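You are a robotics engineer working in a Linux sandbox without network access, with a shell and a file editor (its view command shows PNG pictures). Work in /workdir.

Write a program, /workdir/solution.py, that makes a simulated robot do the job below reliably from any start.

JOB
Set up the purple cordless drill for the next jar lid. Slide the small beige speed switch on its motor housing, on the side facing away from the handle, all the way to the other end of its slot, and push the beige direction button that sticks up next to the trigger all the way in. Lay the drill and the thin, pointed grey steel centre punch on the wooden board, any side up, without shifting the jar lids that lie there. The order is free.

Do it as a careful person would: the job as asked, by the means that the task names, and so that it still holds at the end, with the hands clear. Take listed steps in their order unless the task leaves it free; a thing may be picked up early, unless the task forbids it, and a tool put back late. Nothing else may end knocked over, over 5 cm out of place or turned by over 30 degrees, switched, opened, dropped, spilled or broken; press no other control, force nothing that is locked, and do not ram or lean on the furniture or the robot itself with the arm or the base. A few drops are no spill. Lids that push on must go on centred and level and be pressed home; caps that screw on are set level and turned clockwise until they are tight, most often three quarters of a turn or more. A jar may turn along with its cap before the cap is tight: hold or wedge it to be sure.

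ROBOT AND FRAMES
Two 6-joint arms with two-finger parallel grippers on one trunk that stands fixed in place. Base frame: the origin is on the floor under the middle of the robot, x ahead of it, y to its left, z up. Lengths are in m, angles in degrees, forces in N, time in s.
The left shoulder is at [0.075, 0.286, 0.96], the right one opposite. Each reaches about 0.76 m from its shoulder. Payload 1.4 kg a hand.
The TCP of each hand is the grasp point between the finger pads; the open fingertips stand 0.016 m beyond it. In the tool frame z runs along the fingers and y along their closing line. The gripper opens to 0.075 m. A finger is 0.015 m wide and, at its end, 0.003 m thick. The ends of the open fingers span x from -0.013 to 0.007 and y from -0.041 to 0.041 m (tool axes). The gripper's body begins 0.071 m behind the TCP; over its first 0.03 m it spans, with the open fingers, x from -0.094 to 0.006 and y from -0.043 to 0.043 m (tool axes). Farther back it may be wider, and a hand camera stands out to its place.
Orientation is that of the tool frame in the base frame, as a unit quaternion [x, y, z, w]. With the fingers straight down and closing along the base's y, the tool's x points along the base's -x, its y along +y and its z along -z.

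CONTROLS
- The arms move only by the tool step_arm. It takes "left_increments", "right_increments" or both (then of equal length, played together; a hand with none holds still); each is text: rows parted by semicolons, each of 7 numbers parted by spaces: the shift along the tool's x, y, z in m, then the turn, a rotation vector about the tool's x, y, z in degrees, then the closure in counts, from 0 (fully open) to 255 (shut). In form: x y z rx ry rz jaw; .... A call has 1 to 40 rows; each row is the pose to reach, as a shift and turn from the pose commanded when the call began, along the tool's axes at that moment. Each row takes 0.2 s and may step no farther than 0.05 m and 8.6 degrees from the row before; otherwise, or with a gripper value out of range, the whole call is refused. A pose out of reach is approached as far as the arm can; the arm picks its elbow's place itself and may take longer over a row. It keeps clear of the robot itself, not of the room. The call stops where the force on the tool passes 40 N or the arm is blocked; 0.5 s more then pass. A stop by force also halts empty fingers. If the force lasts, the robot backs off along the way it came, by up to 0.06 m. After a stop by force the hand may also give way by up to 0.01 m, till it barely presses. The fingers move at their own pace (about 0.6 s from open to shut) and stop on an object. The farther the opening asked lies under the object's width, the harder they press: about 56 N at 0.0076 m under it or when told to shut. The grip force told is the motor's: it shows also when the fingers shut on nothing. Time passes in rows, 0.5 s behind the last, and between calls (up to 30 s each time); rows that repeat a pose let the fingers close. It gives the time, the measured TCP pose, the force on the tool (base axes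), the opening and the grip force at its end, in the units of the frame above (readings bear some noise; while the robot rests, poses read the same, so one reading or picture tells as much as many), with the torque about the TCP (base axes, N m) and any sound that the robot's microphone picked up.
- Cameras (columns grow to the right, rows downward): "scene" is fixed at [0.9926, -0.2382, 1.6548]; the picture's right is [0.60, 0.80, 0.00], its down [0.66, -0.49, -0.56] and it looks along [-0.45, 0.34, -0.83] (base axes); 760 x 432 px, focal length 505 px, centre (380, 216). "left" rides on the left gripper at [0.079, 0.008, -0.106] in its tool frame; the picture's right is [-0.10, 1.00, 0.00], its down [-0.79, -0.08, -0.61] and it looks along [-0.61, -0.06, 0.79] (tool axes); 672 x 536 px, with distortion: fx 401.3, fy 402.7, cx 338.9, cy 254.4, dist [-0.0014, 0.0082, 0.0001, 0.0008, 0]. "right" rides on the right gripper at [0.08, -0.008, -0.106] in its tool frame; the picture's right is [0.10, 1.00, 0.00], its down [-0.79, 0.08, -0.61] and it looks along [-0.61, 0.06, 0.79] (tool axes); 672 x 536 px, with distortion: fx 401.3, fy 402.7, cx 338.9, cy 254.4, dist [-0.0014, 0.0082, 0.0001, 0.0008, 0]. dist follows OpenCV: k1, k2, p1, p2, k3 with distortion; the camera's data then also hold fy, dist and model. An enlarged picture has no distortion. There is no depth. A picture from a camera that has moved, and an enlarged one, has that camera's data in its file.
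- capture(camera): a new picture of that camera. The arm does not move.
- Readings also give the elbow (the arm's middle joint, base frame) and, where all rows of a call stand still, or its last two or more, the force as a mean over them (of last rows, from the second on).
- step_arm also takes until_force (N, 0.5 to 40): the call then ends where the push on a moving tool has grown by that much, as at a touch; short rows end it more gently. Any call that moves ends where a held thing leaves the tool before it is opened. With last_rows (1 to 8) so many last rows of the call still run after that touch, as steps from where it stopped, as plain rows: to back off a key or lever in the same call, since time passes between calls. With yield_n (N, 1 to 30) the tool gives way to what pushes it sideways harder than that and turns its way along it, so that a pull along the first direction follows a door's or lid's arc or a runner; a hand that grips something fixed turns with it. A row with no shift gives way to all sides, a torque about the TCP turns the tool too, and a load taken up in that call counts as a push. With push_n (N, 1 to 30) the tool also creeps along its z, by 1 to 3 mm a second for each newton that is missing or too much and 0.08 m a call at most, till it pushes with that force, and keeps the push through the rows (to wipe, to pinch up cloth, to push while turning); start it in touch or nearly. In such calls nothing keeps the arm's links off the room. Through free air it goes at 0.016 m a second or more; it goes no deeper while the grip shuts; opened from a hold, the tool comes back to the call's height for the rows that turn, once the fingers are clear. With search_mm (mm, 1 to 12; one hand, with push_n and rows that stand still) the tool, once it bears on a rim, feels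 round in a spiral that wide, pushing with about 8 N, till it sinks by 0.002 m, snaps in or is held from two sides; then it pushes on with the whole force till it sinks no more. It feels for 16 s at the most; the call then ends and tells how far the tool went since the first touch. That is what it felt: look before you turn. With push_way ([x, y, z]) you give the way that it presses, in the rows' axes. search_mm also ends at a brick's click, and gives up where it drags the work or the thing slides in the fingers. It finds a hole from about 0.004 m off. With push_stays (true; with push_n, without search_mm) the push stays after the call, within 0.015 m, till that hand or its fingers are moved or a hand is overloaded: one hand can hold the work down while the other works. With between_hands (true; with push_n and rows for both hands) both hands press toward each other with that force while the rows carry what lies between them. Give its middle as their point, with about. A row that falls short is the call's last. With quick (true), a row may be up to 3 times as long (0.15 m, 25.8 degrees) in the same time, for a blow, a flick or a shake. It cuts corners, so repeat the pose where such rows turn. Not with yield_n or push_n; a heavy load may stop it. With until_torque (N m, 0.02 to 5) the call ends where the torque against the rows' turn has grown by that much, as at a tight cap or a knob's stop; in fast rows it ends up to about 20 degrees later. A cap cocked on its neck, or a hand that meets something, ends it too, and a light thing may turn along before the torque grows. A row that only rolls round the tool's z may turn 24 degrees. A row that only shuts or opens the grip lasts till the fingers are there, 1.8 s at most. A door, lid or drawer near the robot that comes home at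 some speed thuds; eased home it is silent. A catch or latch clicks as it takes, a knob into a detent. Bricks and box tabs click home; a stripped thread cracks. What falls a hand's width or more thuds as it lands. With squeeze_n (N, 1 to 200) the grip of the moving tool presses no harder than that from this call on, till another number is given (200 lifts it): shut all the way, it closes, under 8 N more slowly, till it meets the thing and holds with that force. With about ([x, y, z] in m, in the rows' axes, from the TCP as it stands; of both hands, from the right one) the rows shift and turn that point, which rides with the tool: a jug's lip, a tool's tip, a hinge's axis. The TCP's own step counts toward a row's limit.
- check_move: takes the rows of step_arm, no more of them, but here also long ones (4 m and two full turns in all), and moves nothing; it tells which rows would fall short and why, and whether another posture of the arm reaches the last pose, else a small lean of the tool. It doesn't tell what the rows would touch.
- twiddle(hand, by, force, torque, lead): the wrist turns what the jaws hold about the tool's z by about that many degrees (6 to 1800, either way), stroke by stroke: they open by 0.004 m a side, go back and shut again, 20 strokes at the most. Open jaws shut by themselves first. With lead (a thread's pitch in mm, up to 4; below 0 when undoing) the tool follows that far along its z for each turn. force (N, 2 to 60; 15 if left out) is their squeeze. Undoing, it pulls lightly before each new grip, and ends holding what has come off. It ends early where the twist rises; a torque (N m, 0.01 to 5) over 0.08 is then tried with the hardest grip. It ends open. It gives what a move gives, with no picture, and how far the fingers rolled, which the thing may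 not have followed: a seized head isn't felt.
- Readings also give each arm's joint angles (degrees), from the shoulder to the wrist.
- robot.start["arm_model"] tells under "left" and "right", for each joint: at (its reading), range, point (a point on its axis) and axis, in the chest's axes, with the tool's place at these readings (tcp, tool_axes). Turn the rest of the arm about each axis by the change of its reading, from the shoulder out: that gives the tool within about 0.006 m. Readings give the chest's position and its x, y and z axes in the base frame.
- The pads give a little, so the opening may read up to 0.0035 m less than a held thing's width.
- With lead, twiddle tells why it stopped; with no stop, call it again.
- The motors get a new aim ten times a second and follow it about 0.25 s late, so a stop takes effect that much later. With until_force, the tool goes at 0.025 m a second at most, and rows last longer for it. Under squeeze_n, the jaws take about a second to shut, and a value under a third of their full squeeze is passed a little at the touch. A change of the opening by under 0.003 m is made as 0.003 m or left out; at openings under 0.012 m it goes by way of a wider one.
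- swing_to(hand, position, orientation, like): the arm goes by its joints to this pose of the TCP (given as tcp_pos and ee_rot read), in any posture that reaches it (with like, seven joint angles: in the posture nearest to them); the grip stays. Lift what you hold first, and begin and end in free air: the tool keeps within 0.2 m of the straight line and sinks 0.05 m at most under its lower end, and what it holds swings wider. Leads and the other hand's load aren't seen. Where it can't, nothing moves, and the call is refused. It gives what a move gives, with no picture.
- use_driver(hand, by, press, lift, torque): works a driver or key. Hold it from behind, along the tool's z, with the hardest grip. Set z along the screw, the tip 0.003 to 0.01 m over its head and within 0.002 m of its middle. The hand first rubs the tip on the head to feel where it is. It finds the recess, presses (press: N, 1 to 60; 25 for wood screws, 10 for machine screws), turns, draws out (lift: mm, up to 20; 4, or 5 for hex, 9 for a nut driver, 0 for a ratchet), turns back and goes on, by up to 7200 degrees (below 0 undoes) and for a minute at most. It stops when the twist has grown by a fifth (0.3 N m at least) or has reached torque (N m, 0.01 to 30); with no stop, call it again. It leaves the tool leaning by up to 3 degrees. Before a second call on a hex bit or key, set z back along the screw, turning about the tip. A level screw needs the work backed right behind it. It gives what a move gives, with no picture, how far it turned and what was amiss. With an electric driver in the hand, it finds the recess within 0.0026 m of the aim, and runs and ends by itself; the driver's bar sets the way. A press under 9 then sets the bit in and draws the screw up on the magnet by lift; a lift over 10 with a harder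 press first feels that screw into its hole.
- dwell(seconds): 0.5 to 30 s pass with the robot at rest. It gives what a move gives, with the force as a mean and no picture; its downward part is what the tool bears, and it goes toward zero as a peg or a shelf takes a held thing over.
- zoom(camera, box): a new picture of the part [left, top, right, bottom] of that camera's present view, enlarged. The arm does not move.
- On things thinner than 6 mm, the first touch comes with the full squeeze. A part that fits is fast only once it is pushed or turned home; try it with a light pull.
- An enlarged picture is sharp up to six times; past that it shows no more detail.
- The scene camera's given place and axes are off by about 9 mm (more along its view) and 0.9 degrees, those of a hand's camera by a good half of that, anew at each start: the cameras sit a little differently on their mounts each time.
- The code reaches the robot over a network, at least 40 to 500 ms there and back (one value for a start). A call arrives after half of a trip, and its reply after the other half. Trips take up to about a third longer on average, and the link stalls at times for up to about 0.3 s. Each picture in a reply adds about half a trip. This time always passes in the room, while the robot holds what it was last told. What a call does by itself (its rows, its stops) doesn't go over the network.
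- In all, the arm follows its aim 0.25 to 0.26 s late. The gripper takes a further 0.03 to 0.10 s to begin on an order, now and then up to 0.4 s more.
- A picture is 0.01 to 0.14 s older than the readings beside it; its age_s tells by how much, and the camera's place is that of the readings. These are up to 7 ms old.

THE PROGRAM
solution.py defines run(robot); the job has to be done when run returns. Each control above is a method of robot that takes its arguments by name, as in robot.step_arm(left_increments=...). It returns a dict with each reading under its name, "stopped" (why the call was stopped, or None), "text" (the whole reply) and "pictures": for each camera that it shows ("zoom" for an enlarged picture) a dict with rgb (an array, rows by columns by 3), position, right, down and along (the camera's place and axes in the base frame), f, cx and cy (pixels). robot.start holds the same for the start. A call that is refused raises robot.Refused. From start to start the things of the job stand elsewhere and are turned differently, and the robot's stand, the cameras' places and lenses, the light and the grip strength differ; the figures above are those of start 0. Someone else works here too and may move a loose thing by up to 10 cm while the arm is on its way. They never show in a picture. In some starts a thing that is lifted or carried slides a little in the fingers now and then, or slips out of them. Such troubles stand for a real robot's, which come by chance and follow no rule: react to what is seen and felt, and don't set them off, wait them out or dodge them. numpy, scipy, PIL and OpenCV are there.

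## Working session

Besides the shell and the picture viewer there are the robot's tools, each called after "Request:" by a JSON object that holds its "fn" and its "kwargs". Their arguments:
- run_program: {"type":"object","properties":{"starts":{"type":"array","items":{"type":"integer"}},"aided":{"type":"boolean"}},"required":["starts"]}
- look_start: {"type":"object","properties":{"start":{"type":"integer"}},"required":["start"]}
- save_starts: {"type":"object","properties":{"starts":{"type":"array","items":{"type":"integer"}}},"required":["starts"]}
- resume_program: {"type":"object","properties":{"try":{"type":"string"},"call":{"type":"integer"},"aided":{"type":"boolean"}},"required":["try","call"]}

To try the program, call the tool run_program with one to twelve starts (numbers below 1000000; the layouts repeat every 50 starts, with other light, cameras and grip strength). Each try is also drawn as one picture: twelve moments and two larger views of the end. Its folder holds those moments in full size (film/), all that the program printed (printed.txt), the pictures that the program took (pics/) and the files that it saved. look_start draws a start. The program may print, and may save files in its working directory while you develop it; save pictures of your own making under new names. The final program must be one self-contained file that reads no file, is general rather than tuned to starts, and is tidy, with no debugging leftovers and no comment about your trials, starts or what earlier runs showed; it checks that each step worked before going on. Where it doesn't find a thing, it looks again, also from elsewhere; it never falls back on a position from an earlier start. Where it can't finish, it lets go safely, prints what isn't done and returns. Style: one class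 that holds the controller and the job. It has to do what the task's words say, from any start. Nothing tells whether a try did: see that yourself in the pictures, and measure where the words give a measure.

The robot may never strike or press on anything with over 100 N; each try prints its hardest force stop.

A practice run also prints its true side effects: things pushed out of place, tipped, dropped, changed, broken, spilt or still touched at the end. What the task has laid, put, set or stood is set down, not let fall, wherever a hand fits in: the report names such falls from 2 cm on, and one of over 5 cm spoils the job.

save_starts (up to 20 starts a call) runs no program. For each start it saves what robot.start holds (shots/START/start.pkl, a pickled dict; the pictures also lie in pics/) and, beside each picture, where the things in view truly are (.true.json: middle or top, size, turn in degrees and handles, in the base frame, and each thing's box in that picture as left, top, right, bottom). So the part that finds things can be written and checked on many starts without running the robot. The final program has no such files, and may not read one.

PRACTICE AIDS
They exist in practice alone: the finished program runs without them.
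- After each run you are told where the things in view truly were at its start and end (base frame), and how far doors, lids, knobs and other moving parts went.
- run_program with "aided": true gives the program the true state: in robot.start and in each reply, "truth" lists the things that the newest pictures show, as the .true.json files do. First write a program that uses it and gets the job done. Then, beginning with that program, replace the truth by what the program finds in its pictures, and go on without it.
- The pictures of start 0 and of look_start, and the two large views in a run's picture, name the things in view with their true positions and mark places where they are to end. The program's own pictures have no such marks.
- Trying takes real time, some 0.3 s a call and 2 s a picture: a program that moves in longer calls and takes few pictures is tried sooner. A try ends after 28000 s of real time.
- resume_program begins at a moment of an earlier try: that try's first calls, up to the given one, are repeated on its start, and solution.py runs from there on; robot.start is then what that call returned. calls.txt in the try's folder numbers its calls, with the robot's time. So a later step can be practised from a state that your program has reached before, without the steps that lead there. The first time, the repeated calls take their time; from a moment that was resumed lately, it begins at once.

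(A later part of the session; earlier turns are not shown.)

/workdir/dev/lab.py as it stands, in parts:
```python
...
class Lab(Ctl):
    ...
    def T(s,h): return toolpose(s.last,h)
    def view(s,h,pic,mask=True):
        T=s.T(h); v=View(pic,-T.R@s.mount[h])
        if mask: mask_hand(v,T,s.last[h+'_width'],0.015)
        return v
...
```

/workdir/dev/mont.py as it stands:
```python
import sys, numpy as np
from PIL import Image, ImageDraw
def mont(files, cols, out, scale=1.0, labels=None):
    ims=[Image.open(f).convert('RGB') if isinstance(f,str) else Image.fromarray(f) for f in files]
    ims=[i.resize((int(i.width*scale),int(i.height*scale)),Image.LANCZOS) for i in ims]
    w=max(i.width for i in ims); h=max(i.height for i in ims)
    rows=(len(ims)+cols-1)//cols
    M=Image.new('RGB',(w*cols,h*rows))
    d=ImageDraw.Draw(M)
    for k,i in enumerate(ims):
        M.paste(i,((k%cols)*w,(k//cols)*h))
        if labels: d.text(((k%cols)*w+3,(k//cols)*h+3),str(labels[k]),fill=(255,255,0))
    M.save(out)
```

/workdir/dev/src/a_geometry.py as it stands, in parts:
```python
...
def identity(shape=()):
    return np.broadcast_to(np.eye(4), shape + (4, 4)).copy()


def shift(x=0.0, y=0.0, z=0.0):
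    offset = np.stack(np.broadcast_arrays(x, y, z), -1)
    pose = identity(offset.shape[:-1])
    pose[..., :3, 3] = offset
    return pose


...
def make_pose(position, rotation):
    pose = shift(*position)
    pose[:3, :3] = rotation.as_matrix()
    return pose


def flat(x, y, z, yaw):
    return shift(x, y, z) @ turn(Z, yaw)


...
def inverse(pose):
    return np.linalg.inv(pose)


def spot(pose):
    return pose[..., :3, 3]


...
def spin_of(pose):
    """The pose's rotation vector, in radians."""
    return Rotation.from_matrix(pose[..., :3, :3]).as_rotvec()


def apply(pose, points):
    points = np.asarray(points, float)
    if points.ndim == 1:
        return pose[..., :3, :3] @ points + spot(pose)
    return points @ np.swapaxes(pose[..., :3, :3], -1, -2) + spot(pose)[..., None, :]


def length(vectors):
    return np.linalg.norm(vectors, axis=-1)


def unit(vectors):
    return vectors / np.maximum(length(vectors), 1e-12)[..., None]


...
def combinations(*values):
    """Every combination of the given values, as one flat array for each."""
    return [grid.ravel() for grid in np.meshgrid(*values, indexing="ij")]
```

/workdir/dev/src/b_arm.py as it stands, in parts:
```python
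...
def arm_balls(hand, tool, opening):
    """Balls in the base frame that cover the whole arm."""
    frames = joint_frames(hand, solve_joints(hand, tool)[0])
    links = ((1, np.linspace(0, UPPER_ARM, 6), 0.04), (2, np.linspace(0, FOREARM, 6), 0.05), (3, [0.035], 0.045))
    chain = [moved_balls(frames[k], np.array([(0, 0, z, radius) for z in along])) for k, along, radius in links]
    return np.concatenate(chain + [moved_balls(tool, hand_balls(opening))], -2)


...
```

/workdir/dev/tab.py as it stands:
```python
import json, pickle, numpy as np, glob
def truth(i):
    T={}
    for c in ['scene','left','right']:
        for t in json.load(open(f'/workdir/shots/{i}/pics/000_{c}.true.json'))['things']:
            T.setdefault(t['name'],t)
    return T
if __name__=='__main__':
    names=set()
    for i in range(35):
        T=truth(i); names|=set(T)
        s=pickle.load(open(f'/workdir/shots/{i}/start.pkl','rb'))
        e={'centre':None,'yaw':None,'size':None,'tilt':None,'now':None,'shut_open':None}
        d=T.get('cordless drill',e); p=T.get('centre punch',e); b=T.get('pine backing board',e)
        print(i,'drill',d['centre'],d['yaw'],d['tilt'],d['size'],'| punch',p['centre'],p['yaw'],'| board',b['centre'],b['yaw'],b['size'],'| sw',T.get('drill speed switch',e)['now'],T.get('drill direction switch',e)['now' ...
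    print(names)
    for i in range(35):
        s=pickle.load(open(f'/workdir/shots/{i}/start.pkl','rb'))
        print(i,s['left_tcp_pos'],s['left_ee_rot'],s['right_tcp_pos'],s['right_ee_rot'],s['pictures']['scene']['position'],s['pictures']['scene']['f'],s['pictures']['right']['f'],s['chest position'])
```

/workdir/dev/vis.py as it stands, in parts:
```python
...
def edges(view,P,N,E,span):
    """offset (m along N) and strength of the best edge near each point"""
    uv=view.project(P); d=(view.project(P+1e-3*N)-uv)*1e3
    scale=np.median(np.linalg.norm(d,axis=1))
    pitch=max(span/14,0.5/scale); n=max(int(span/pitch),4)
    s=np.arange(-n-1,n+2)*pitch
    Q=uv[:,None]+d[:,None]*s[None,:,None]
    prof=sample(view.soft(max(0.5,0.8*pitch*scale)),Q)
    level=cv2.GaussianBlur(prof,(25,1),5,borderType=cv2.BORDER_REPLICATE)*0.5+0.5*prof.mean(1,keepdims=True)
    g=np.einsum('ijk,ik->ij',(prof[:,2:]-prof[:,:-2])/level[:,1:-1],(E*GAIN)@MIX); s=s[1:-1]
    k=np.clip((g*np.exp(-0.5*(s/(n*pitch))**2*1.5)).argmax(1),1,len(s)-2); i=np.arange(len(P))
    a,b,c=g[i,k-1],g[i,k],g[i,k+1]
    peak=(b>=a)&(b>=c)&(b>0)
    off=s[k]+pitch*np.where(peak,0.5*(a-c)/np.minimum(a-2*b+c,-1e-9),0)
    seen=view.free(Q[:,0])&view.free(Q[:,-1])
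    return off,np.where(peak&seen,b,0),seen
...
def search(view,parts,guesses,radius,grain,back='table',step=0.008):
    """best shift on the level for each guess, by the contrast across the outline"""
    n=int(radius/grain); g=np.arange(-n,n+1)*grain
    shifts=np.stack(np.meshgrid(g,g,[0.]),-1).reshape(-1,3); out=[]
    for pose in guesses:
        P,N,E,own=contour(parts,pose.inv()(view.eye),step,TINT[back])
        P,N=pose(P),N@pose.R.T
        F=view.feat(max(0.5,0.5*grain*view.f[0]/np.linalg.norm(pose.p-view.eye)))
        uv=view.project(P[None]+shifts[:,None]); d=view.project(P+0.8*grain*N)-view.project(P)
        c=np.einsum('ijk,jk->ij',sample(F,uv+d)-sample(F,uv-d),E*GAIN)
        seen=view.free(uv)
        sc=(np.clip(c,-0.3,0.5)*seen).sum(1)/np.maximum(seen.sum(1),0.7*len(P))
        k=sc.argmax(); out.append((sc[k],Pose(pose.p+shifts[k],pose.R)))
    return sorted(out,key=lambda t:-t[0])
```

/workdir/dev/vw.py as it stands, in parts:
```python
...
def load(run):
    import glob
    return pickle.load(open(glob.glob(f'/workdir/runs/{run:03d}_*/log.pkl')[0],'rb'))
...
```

```bash
cd /workdir/dev/src; cat > c_vision.py <<'E'
# ------------------------------------------------------------------------- fitting shapes to pictures

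# A tint is (log brightness, purpleness, warmth), against the table top.
TINT_OF_LOG_RGB = np.array([[1 / 3, 1 / 3, 1 / 3], [1, -2, 1], [1, 0, -1]], np.float32)
TINT_WEIGHTS = np.array([1.0, 1.5, 1.2])
TINTS = {"table": (0, 0, 0), "purple": (-1.0, 0.6, -0.3), "black": (-1.5, 0, 0), "grey": (-0.45, 0, 0.1),
         "beige": (-0.2, -0.2, 0.6), "wood": (-0.8, -0.1, 1.0), "steel": (-1.0, 0, 0)}


def solid(tint, points):
    """A convex part of a thing, from its corners in mm."""
    hull = ConvexHull(np.asarray(points, float) / 1000)
    face, corner = np.nonzero(hull.neighbors > np.arange(len(hull.neighbors))[:, None])
    ends = np.c_[hull.simplices[face, (corner + 1) % 3], hull.simplices[face, (corner + 2) % 3]]
    return SimpleNamespace(tint=TINTS[tint], corners=hull.points[hull.vertices], faces=hull.equations,
                           planes=np.unique(hull.equations.round(6), axis=0), edges=hull.points[ends],
                           edge_faces=np.c_[face, hull.neighbors[face, corner]])


def block(x, y, z, rounding=0.0):
    bevels = np.c_[tuple(combinations((0, 1), (0, 1), (0, 1)))][1:]
    signs = 2 * np.c_[tuple(combinations((0, 1), (0, 1), (0, 1)))] - 1
    corners = np.c_[tuple(combinations(x, y, z))]
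    return (corners[:, None] + rounding * signs[:, None] * (unit(bevels) - 1)).reshape(-1, 3)


def lathe(profile, y=0.0, sides=24):
    """A body turned about a line along x, from (x, radius) pairs."""
    angles = np.arange(sides) * 2 * np.pi / sides
    return [(x, y + radius * np.cos(a), radius * np.sin(a)) for x, radius in profile for a in angles]


def loft(sections):
    """A body along y, from oval sections (y, rear x, front x, half height)."""
    angles = np.arange(20) * np.pi / 10
    return [((rear + front + (front - rear) * np.cos(a)) / 2, y, half * np.sin(a))
            for y, rear, front, half in sections for a in angles]


def outline(part, eye, step):
    """Evenly spaced points on a part's outline as seen from eye, and their outward normals."""
    facing = part.faces[:, :3] @ eye + part.faces[:, 3] > 0
    start, end = part.edges[facing[part.edge_faces[:, 0]] != facing[part.edge_faces[:, 1]]].swapaxes(0, 1)
    lengths = length(end - start)
    along = np.arange(step / 2, lengths.sum(), step)
    edge = np.minimum(np.searchsorted(np.cumsum(lengths), along), len(lengths) - 1)
    points = end[edge] + (start - end)[edge] * ((np.cumsum(lengths)[edge] - along) / lengths[edge])[:, None]
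    normals = unit(np.cross((end - start)[edge], points - eye))
    return points, normals * np.sign(np.sum(normals * (points - part.corners.mean(0)), 1))[:, None]


def entry(part, eye, points):
    """At which share of the way from eye to each point the ray enters the part; inf if it misses."""
    slopes = (points - eye) @ part.planes[:, :3].T
    shares = -(part.planes[:, :3] @ eye + part.planes[:, 3]) / np.where(np.abs(slopes) < 1e-12, 1e-12, slopes)
    enters = np.where(slopes < 0, shares, -np.inf).max(1)
    return np.where(enters < np.where(slopes >= 0, shares, np.inf).min(1), enters, np.inf)


def contour(view, parts, pose, step, ground):
    """The visible edges of a thing: points, normals, the change of tint across them, and their part."""
    eye = apply(inverse(pose), view.eye)
    outlines = [outline(part, eye, step) for part in parts]
    points, normals = (np.vstack(side) for side in zip(*outlines))
    owner = np.repeat(np.arange(len(parts)), [len(found) for found, _ in outlines])
    inside = np.array([entry(part, eye, points - 0.0005 * normals) for part in parts])
    outside = np.array([entry(part, eye, points + 0.0005 * normals) for part in parts])
    tints = np.array([part.tint for part in parts])
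    beyond = np.where(np.isfinite(outside.min(0))[:, None], tints[outside.argmin(0)], TINTS[ground])
    change = (beyond - tints[owner]) * TINT_WEIGHTS
    keep = (inside.argmin(0) == owner) & np.isfinite(inside.min(0)) & (length(change) > 0.2)
    keep &= (outside.min(0) - 1) * length(points - eye) > -0.004
    return apply(pose, points[keep]), normals[keep] @ pose[:3, :3].T, unit(change[keep]) * TINT_WEIGHTS, owner[keep]


def make_view(picture, correction):
    """A picture with its camera, which is moved by correction from where it is said to be."""
    axes = Rotation.from_matrix(np.array([picture["right"], picture["down"], picture["along"]], float).T)
    camera = correction @ make_pose(picture["position"], axes)
    return SimpleNamespace(rgb=picture["rgb"], eye=spot(camera), axes=camera[:3, :3], lens=picture.get("dist"),
                           focal=np.array([picture["f"], picture.get("fy", picture["f"])]),
                           centre=np.array([picture["cx"], picture["cy"]]) - 0.5,
                           hidden=np.zeros(picture["rgb"].shape[:2], np.uint8), blurs={})


def project(view, points):
    local = (points - view.eye) @ view.axes
    plane = local[..., :2] / np.maximum(local[..., 2:], 1e-3)
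    if view.lens is not None:
        k1, k2, p1, p2, k3 = view.lens
        x, y = plane[..., 0], plane[..., 1]
        r = np.minimum(x * x + y * y, 2)
        radial = 1 + r * (k1 + r * (k2 + r * k3))
        plane = np.stack([x * radial + 2 * p1 * x * y + p2 * (r + 2 * x * x),
                          y * radial + 2 * p2 * x * y + p1 * (r + 2 * y * y)], -1)
    return np.clip(plane * view.focal + view.centre, -2e4, 2e4)


def on_level(eye, points, height):
    """Where the rays from eye through points meet a level plane."""
    return eye + (points - eye) * ((height - eye[2]) / np.minimum(points - eye, [np.inf, np.inf, -1e-3])[..., 2:])


def pixel_size(view, point):
    return length(point - view.eye) / view.focal[0]


def hide(view, corners, margin=0):
    """Mark what a convex body covers as hidden, with a margin in pixels."""
    hull = cv2.convexHull(project(view, corners).astype(np.int32))
    cv2.fillConvexPoly(view.hidden, hull, 1)
    cv2.polylines(view.hidden, [hull], True, 1, 2 * margin + 1)


def hide_balls(view, balls):
    for ball, pixel in zip(balls, project(view, balls[:, :3])):
        depth = (ball[:3] - view.eye) @ view.axes[:, 2]
        if depth > 0.5 * length(ball[:3] - view.eye):
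            radius = (ball[3] + 0.012) * view.focal[0] * length(ball[:3] - view.eye) / depth**2
            cv2.circle(view.hidden, tuple(pixel.astype(int).tolist()), int(radius), 1, -1)


def in_sight(view, pixels):
    column, row = np.moveaxis(np.round(pixels).astype(int), -1, 0)
    height, width = view.hidden.shape
    inside = (column >= 0) & (column < width) & (row >= 0) & (row < height)
    return inside & (view.hidden[np.clip(row, 0, height - 1), np.clip(column, 0, width - 1)] == 0)


def blurred(view, blur):
    blur = max(round(2 * blur) / 2, 0.5)
    if blur not in view.blurs:
        view.blurs[blur] = cv2.GaussianBlur(view.rgb.astype(np.float32) + 14, (0, 0), blur)
    return view.blurs[blur]


def tints_at(view, pixels, blur):
    return np.log(sample(blurred(view, blur), pixels)) @ TINT_OF_LOG_RGB.T


def sample(image, pixels):
    pixels = pixels.astype(np.float32)
    return cv2.remap(image, pixels[..., 0], pixels[..., 1], cv2.INTER_LINEAR, borderMode=cv2.BORDER_REPLICATE)


def find_edges(view, points, normals, changes, span):
    """How far along its normal the best edge lies from each point, its strength, and what is in sight."""
    pixels = project(view, points)
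    across = (project(view, points + 1e-3 * normals) - pixels) * 1e3
    scale = np.median(length(across))
    pitch = max(span / 14, 0.5 / scale)
    count = max(int(span / pitch), 4)
    offsets = np.arange(-count - 1, count + 2) * pitch
    lines = pixels[:, None] + across[:, None] * offsets[:, None]
    colours = sample(blurred(view, 0.8 * pitch * scale), lines)
    level = (cv2.GaussianBlur(colours, (25, 1), 5, borderType=cv2.BORDER_REPLICATE) + colours.mean(1)[:, None]) / 2
    slopes = np.einsum("ijk,ik->ij", (colours[:, 2:] - colours[:, :-2]) / level[:, 1:-1], changes @ TINT_OF_LOG_RGB)
    offsets = offsets[1:-1]
    best = np.clip((slopes * np.exp(-0.75 * (offsets / (count * pitch))**2)).argmax(1), 1, len(offsets) - 2)
    before, top, after = (slopes[np.arange(len(points)), best + k] for k in (-1, 0, 1))
    peak = (top >= before) & (top >= after) & (top > 0)
    refined = np.where(peak, 0.5 * (before - after) / np.minimum(before - 2 * top + after, -1e-9), 0)
    seen = in_sight(view, lines[:, 0]) & in_sight(view, lines[:, -1])
    return offsets[best] + pitch * refined, np.where(peak & seen, top, 0), seen


def fit(view, parts, pose, spans, play, ground="table", step=0.002):
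    """Move a thing till its edges lie on the picture's.

    spans: how far (mm) edges are looked for in each round. play: how far the first guess may be off,
    along x, y, z (m) and about them (rad). The result's quality is the share of the edges in sight
    that were met, and seen is the share that is in sight.
    """
    guess, prior = pose, np.diag(np.asarray(play, float)**-2)
    for span in np.asarray(spans) / 1000:
        points, normals, changes, _ = contour(view, parts, pose, step, ground)
        if len(points) < 10:
            return SimpleNamespace(pose=guess, quality=0.0, seen=0.0)
        offsets, strengths, seen = find_edges(view, points, normals, changes, span)
        pixel = pixel_size(view, points.mean(0))
        slopes = np.c_[normals, np.cross(points - spot(pose), normals)]
        so_far = np.r_[spot(pose) - spot(guess), spin_of(pose @ inverse(guess))]
        move = np.zeros(6)
        for share in (1.0, 0.6, 0.4, 0.3):
            spread = max(span * share, 0.8 * pixel)
            weights = np.clip(strengths / 0.15, 0, 1) * np.exp(-0.5 * ((offsets - slopes @ move) / spread)**2)
            weighted = slopes.T * weights / (3 * spread)**2
            move = np.linalg.solve(weighted @ slopes + prior, weighted @ offsets - prior @ so_far)
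        pose = make_pose(spot(pose) + move[:3], Rotation.from_rotvec(move[3:]) * Rotation.from_matrix(pose[:3, :3]))
    met = (np.abs(offsets - slopes @ move) < max(0.0005, pixel)) & (strengths > 0.05)
    return SimpleNamespace(pose=pose, quality=met.sum() / max(seen.sum(), 1), seen=seen.mean())


def search(view, parts, guesses, shifts, grain, ground="table", step=0.008):
    """Each guess, moved by the shift that gives the most contrast across its edges; the best first."""
    found = []
    for guess in guesses:
        points, normals, changes, _ = contour(view, parts, guess, step, ground)
        blur = 0.5 * grain / pixel_size(view, spot(guess))
        pixels = project(view, points + shifts[:, None])
        across = project(view, points + 0.8 * grain * normals) - project(view, points)
        steps = tints_at(view, pixels + across, blur) - tints_at(view, pixels - across, blur)
        seen = in_sight(view, pixels)
        contrast = np.clip(np.einsum("ijk,jk->ij", steps, changes), -0.3, 0.5) * seen
        scores = contrast.sum(1) / np.maximum(seen.sum(1), 0.7 * len(points) + 1)
        found.append((scores.max(), shift(*shifts[scores.argmax()]) @ guess))
    return [pose for _, pose in sorted(found, key=lambda item: -item[0])]


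def level_shifts(radius, grain):
    steps = np.arange(-radius, radius + grain / 2, grain)
    return np.c_[tuple(combinations(steps, steps, [0.0]))]


E
cat > d_things.py <<'E'
# ------------------------------------------------------------------------------- shapes of the things

TABLE_TOP = 0.76
BOARD_HALF, BOARD_THICKNESS = np.array([0.205, 0.134]), 0.033
BOARD_TOP = TABLE_TOP + BOARD_THICKNESS
LID_RADIUS, LID_HEIGHT = 0.036, 0.016
DRILL_HALF_HEIGHT, PUNCH_HALF_HEIGHT = 0.033, 0.005
SWITCH_TRAVEL, BUTTON_TRAVEL = 9.0, 8.0  # mm


def switch_parts(slid):
    """The speed switch, slid by so many mm from the front end of its slot."""
    return [solid("beige", block((6.2 - slid, 22.2 - slid), (86.5, 92.1), (-6.4, 6.4), 1)),
            solid("beige", block((12.8 - slid, 15.6 - slid), (88, 95.1), (-8.5, 8.5), 1))]


def button_parts(pushed):
    """The direction button, pushed in by so many mm."""
    return [solid("beige", block((1.1, 11.7), (25.3, 32.4), (8, 25.7 - pushed), 1.5))]


# The drill lies on its side: x runs toward the bit, y from the battery to the motor, z up.
DRILL_BODY = [
    solid("black", lathe([(-67.1, 19.4), (-62.5, 25.1), (-57.2, 26.9), (-49.5, 28.4)], 60.5)),  # end cap
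    solid("purple", lathe([(-49.5, 28.4), (-10.2, 28.2), (33.6, 27.7), (46.7, 24.9)], 60.5)),  # motor housing
    solid("grey", lathe([(46.7, 24.9), (64.7, 24.2), (69.7, 20.9)], 60.5)),  # collar
    solid("black", lathe([(69.7, 17.2), (96.1, 17.2), (100.2, 16.0)], 60.5, 16)),  # chuck
    solid("steel", lathe([(100.2, 16.0), (114.2, 11.5)], 60.5, 16)),  # nose
    solid("black", lathe([(114.2, 3.6), (209.5, 3.6)], 60.5, 8)),  # bit
    solid("black", block((-46.8, 41.3), (48.5, 72.5), (23.1, 32.7), 3)),  # upper pad
    solid("black", block((-46.8, 41.3), (48.5, 72.5), (-32.7, -23.1), 3)),  # lower pad
    solid("purple", loft([(14.3, -20.9, 13.6, 20), (-20.4, -30.1, 13.2, 21), (-62.3, -43.8, 5.6, 20)])),  # handle
    solid("purple", loft([(14.3, -20.9, 13.6, 20), (40, -22, 24, 21)])),  # neck
    solid("purple", block((-45.1, 9.4), (-91.3, -65.7), (-19.9, 19.9), 2)),  # foot
    solid("black", block((-47.7, 35.8), (-124.5, -91.3), (-32.7, 32.7), 4)),  # battery
    solid("grey", block((-48.2, 36.3), (-124.6, -121.5), (-33, 33), 1.5)),  # sole
    solid("beige", block((19.5, 31.9), (-1.5, 22.1), (-6.9, 6.9), 1.5)),  # trigger
]
DRILL = DRILL_BODY + switch_parts(SWITCH_TRAVEL / 2) + button_parts(BUTTON_TRAVEL / 2)
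PUNCH = [solid("steel", lathe([(-51, 4.3), (-44, 5.7), (17, 5.7)], sides=6)),
         solid("steel", lathe([(17, 4.4), (51, 1.1)], sides=12))]
BOARD = [solid("wood", block((-205, 205), (-134, 134), (-33, 0)))]
FINGERTIPS = [solid("black", [(x, side * (y + 37.5), z) for x, y, z in [
    (4.6, 0, 15.7), (-6.1, 0, 16), (5.5, 0.8, 16), (5.5, 2.7, 15.5), (-6.1, 2.7, 16),
    (6, 0, -12), (6, 7.15, -12), (-28.4, 0, -12), (-28.4, 7.15, -12)]]) for side in (-1, 1)]


E
cd ..; cat > lib.py <<'E'
import glob,pickle,json,time,os
for _f in sorted(glob.glob('/workdir/dev/src/[a-y]_*.py')): exec(compile(open(_f).read(),_f,'exec'))
np.set_printoptions(precision=3,suppress=True,linewidth=170)
from mont import mont
from tab import truth
def shot(i): return pickle.load(open(f'/workdir/shots/{i}/start.pkl','rb'))
def tpose(t,key='centre'): return flat(*t[key],t['yaw'])
def draw(view,items,scale=1,g=0.7):
    im=(255*(view.rgb/255.)**g).astype(np.uint8); im[view.hidden>0]=im[view.hidden>0]//2+np.array([60,0,0],np.uint8)
    im=cv2.resize(im,None,fx=scale,fy=scale,interpolation=cv2.INTER_CUBIC)
    for parts,pose in items:
        P=contour(view,parts,pose,3*pixel_size(view,spot(pose))/scale*1.3,'table')[0]
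        for u in (project(view,P)+.5)*scale-.5: cv2.circle(im,(int(round(u[0])),int(round(u[1]))),0 if scale<2 else 1,(0,255,0),-1)
    return im
E
cat > t11.py <<'E'
from lib import *
# true camera from drill+board at true poses, then platform
def rebase(parts,T):
    out=[]
    for p in parts:
        q=solid('black',apply(T,p.corners)*1000); q.tint=p.tint; out.append(q)
    return out
res={}
for i in range(50):
    s=shot(i); T=truth(i); pic=s['pictures']['scene']; v=make_view(pic,identity())
    if 'cordless drill' not in T or 'backing board' not in T: continue
    for h in HANDS: hide_balls(v,arm_balls(h,make_pose(s[h+'_tcp_pos'],Rotation.from_quat(s[h+'_ee_rot'])),0.075))
    b=T['pine backing board']; E=shift(*v.eye)
    parts=rebase(DRILL,inverse(E)@tpose(T['cordless drill']))+rebase(BOARD,inverse(E)@flat(*b['centre'][:2],0.793,b['yaw']))
    g=search(v,parts,[E],level_shifts(0.06,0.006),0.006)[0]
    f=fit(v,parts,g,(12,12,8,8,6,4,3,3),(.02,.02,.012,.016,.016,.016),step=0.004)
    C=E@inverse(f.pose); res[i]=(C,f.quality,f.seen)
    print(i,round(f.quality,2),round(f.seen,2),(spot(f.pose)-v.eye)*1000,np.degrees(spin_of(f.pose)),'err at work',(apply(f.pose@inverse(E),[.5,0,.76])-[.5,0,.76])*1000)
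pickle.dump(res,open('cams.pkl','wb'))
E
python3 t11.py
```

```text
/workdir/dev/src/c_vision.py:199: RuntimeWarning: divide by zero encountered in scalar divide
  blur = 0.5 * grain / pixel_size(view, spot(guess))
Traceback (most recent call last):
  File "/workdir/dev/t11.py", line 15, in <module>
    g=search(v,parts,[E],level_shifts(0.06,0.006),0.006)[0]
      ~~~~~~^^^^^^^^^^^^^^^^^^^^^^^^^^^^^^^^^^^^^^^^^^^^
  File "/workdir/dev/src/c_vision.py", line 202, in search
    steps = tints_at(view, pixels + across, blur) - tints_at(view, pixels - across, blur)
            ~~~~~~~~^^^^^^^^^^^^^^^^^^^^^^^^^^^^^
  File "/workdir/dev/src/c_vision.py", line 138, in tints_at
    return np.log(sample(blurred(view, blur), pixels)) @ TINT_OF_LOG_RGB.T
                         ~~~~~~~^^^^^^^^^^^^
  File "/workdir/dev/src/c_vision.py", line 131, in blurred
    blur = max(round(2 * blur) / 2, 0.5)
               ~~~~~^^^^^^^^^^
OverflowError: cannot convert float infinity to integer
```

```bash
cd /workdir/dev; sed -i 's/blur = 0.5 \* grain \/ pixel_size(view, spot(guess))/blur = 0.5 * grain \/ pixel_size(view, points.mean(0))/' src/c_vision.py; python3 t11.py 2>&1 | awk 'NR%2==1'
```

```text
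0 0.74 1.0 [-7.792 -5.456 -3.819] [ 0.414  0.052 -0.366] err at work [-7.05   4.148 -1.616]
2 0.71 1.0 [ 4.738 -8.996  1.972] [ 0.682 -0.365 -0.637] err at work [15.527  6.269  4.786]
4 0.64 1.0 [  0.217 -11.366   1.343] [0.394 0.645 0.073] err at work [-10.367  -5.718   8.512]
6 0.72 1.0 [ 0.911 -1.642 -7.923] [ 0.213 -0.316 -0.753] err at work [17.063  9.31  -7.95 ]
8 0.71 1.0 [-11.963   4.858 -15.737] [ 0.076 -1.269  0.282] err at work [  6.14    2.302 -32.088]
10 0.69 1.0 [-11.533  -0.95    1.302] [ 0.317 -0.823 -0.232] err at work [ 3.202  6.02  -3.277]
12 0.71 1.0 [-4.605  2.302 -8.567] [-0.16  -0.5   -0.696] err at work [  9.305   5.573 -14.114]
14 0.75 1.0 [-7.701  0.139  1.548] [-0.106 -1.57  -0.323] err at work [ 21.572   2.145 -17.778]
16 0.81 1.0 [-11.984   4.718   0.803] [-0.801  0.105 -0.395] err at work [-9.952 -1.236 -4.898]
18 0.74 1.0 [-13.228  -1.065   8.984] [-0.297 -0.514 -0.197] err at work [-4.174 -4.065  3.163]
20 0.69 0.98 [-9.135 -6.198 -5.826] [ 0.35   0.377 -0.18 ] err at work [-13.631   0.392  -0.787]
22 0.65 1.0 [-4.813  2.997 -0.986] [ 0.242 -0.402 -0.628] err at work [ 4.52  11.018 -2.53 ]
24 0.71 0.9 [19.806 -2.141  0.967] [0.794 0.24  0.505] err at work [10.792 13.97   7.457]
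26 0.78 1.0 [ 3.931 -4.046  0.701] [-0.133 -0.43   0.256] err at work [ 6.916 -6.158 -1.303]
28 0.71 0.96 [ 5.996 12.999  3.957] [-0.588  0.466  0.834] err at work [6.185 5.059 8.525]
30 0.74 1.0 [-12.149   7.542  -0.196] [ 0.125 -1.146 -0.122] err at work [  8.931  11.191 -12.89 ]
32 0.71 1.0 [  3.614 -10.706 -12.72 ] [-0.142 -0.228 -1.072] err at work [ -1.575 -16.889 -10.715]
34 0.66 1.0 [-10.424  -7.987  -0.398] [ 0.456 -0.331  0.111] err at work [-7.405 -3.851 -0.467]
36 0.7 1.0 [-21.252  -2.642 -10.304] [ 0.184 -0.066  0.546] err at work [-23.595  -4.095  -9.689]
38 0.78 1.0 [ -8.78    9.506 -14.8  ] [-0.123  0.638 -0.904] err at work [ -7.86   11.425 -13.571]
40 0.84 1.0 [ -8.766 -11.068  -1.28 ] [ 0.075 -0.81   0.529] err at work [  0.004 -13.358  -6.022]
42 0.71 0.86 [  9.509 -16.788   1.238] [-0.223  0.251  0.071] err at work [  4.756 -20.008  -2.34 ]
44 0.82 1.0 [-9.463 -0.212  0.854] [-0.712 -0.262  0.67 ] err at work [ -7.585 -25.731  -7.137]
46 0.77 1.0 [-1.802 -5.8    1.614] [-0.498  0.468 -0.395] err at work [ -1.862 -10.671  -4.09 ]
48 0.68 1.0 [  1.684 -11.481  18.622] [-0.067 -0.273 -0.374] err at work [ 7.111 -8.428 15.426]
```

```bash
cd /workdir/dev; cat > t12.py <<'E'
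from lib import *
res=pickle.load(open('cams.pkl','rb'))
V=[]
for i,(C,q,se) in res.items():
    if q<0.6: continue
    s=shot(i); v=make_view(s['pictures']['scene'],C)
    for h in HANDS: hide_balls(v,arm_balls(h,make_pose(s[h+'_tcp_pos'],Rotation.from_quat(s[h+'_ee_rot'])),0.075))
    V.append((i,v))
def plat(p): return [solid('black',block(p[0:2],p[2:4],p[4:6])),solid('black',[(p[6]+p[8]*np.cos(a),p[7]+p[8]*np.sin(a),z) for a in np.arange(16)*np.pi/8 for z in (p[5],1700)])]
p=np.array([-40,160,-400,400,810,860,0,0,22.])
for span in (25,20,15,10,8,6,4,4):
    J=[];R=[];W=[]
    M=plat(p)
    for i,v in V:
        P,N,E,own=contour(v,M,identity(),0.01,'table'); off,st,seen=find_edges(v,P,N,E,span/1000)
        j=np.zeros((len(P),9))
        for a in range(3):
            for k in (0,1): j[:,2*a+k]=N[:,a]*(np.abs(P[:,a]*1000-p[2*a+k])<0.01)*(own==0)
        j[:,6]=N[:,0]*(own==1); j[:,7]=N[:,1]*(own==1); j[:,8]=(own==1)*(P[:,2]>0.87)
        J.append(j);R.append(off*1000);W.append(np.clip(st/.3,0,1))
    J,R,W=np.vstack(J),np.concatenate(R),np.concatenate(W); x=np.zeros(9)
    for it in range(5):
        w=W*np.exp(-.5*((R-J@x)/(span*.5))**2); x=np.linalg.solve(J.T*w@J+np.eye(9),J.T*w@R)
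    p+=x; print(span,p.round(1))
mont([draw(v,[(plat(p),identity())]) for i,v in V[:18:2]],3,'/workdir/view/plat.png',0.8)
E
python3 t12.py
```

```text
25 [ -35.7  161.5 -398.5  401.5  797.4  885.6    0.6  -16.3   22.4]
20 [ -70.2  161.5 -403.   424.5  797.1  869.4  -32.8   -6.4   25.5]
15 [ -78.6  162.1 -406.5  431.4  797.7  863.9  -46.1   -0.6   25.9]
10 [ -79.2  162.1 -407.3  431.9  797.7  863.3  -47.8    0.2   25.7]
8 [ -79.1  162.1 -408.1  431.9  797.8  863.3  -47.9    0.3   25.7]
6 [ -79.1  161.9 -408.6  432.   797.7  863.3  -47.9    0.4   25.7]
4 [ -79.2  161.9 -408.9  432.   797.6  863.2  -48.2    0.5   25.7]
4 [ -79.2  161.9 -409.3  432.   797.6  863.2  -48.2    0.5   25.7]
```

View /workdir/view/plat.png

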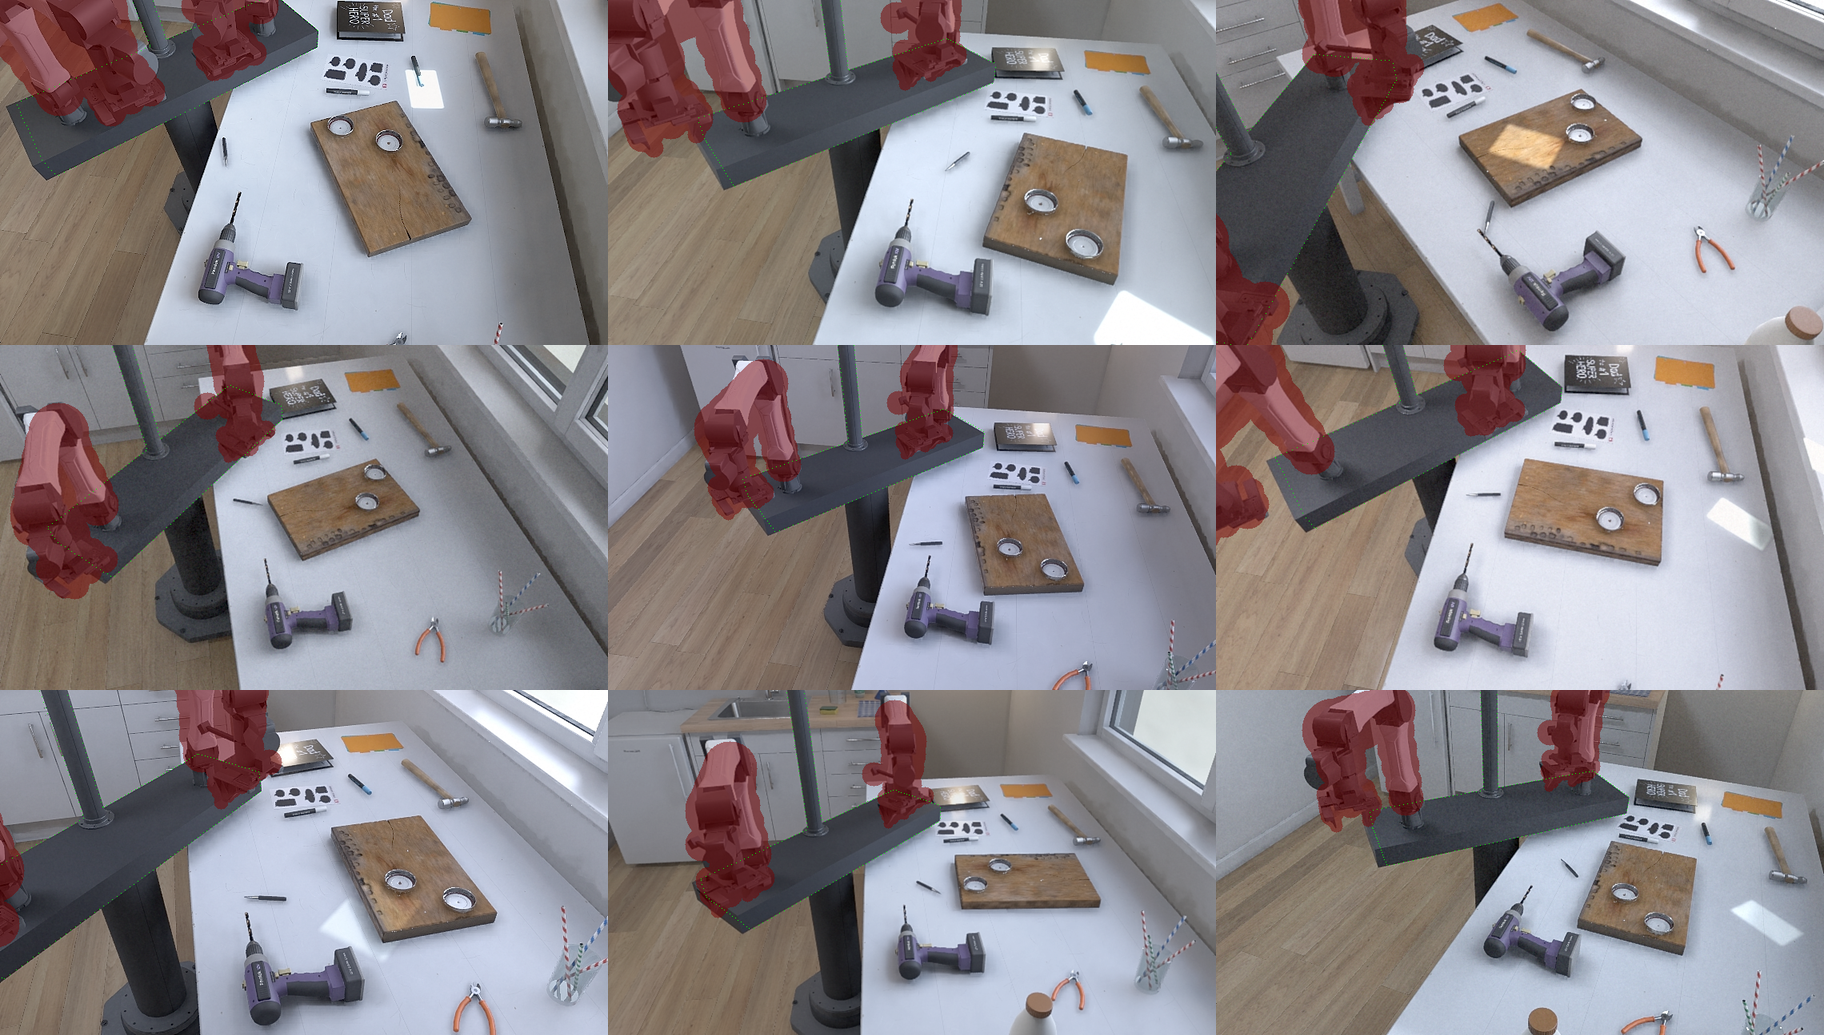

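```bash
cd /workdir/dev; cat > t13.py <<'E'
from lib import *
res=pickle.load(open('cams.pkl','rb'))
TR=[solid('black',block((-80,161),(-431,431),(799,863))),solid('black',[(-49+25.5*np.cos(a),25.5*np.sin(a),z) for a in np.arange(16)*np.pi/8 for z in (863,1500)])]
def rebase(parts,T):
    out=[]
    for p in parts:
        q=solid('black',apply(T,p.corners)*1000); q.tint=p.tint; out.append(q)
    return out
A=[]
for i,(C,q,se) in res.items():
    if q<0.6: continue
    s=shot(i); v=make_view(s['pictures']['scene'],identity()); vt=make_view(s['pictures']['scene'],C)
    for h in HANDS: hide_balls(v,arm_balls(h,make_pose(s[h+'_tcp_pos'],Rotation.from_quat(s[h+'_ee_rot'])),0.075))
    E=shift(*v.eye); t=time.time()
    f=fit(v,rebase(TR,inverse(E)),E,(40,30,20,14,10,6,4,3),(.009,.009,.009,.01,.01,.01),step=0.01)
    K=E@inverse(f.pose)
    P=np.array([[.25,0,.76],[.65,-.17,.79],[.6,.25,.79]])
    def err(K):
        M=K@inverse(C); return length(np.array([on_level(apply(M,vt.eye),apply(M,p),p[2])-p for p in P]))*1000
    A.append(np.r_[err(identity()),err(K)]); 
    if A[-1][3:].max()>10: print(i,round(f.quality,2),round(f.seen,2),A[-1].round(),round(time.time()-t,2))
A=np.array(A); print(len(A),A.mean(0),A.max(0))
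E
python3 t13.py
```

```text
5 0.84 0.57 [18. 15. 25.  7.  9. 11.] 0.03
13 0.71 0.19 [17. 16. 14. 14. 16. 11.] 0.03
14 0.79 0.72 [50. 29. 37.  6. 10. 11.] 0.03
19 0.71 0.41 [16. 18. 19.  6.  9. 11.] 0.03
21 0.79 0.25 [ 8. 10. 15.  7. 11.  9.] 0.03
23 0.72 0.21 [ 1.  8. 11. 11.  9.  5.] 0.04
32 0.63 0.12 [ 6. 15. 16. 13. 18. 20.] 0.03
39 0.7 0.39 [29. 12. 26.  5.  8. 11.] 0.03
50 [16.745 13.694 16.076  4.113  6.652  6.421] [51.48  28.957 36.757 14.165 17.877 19.617]
```

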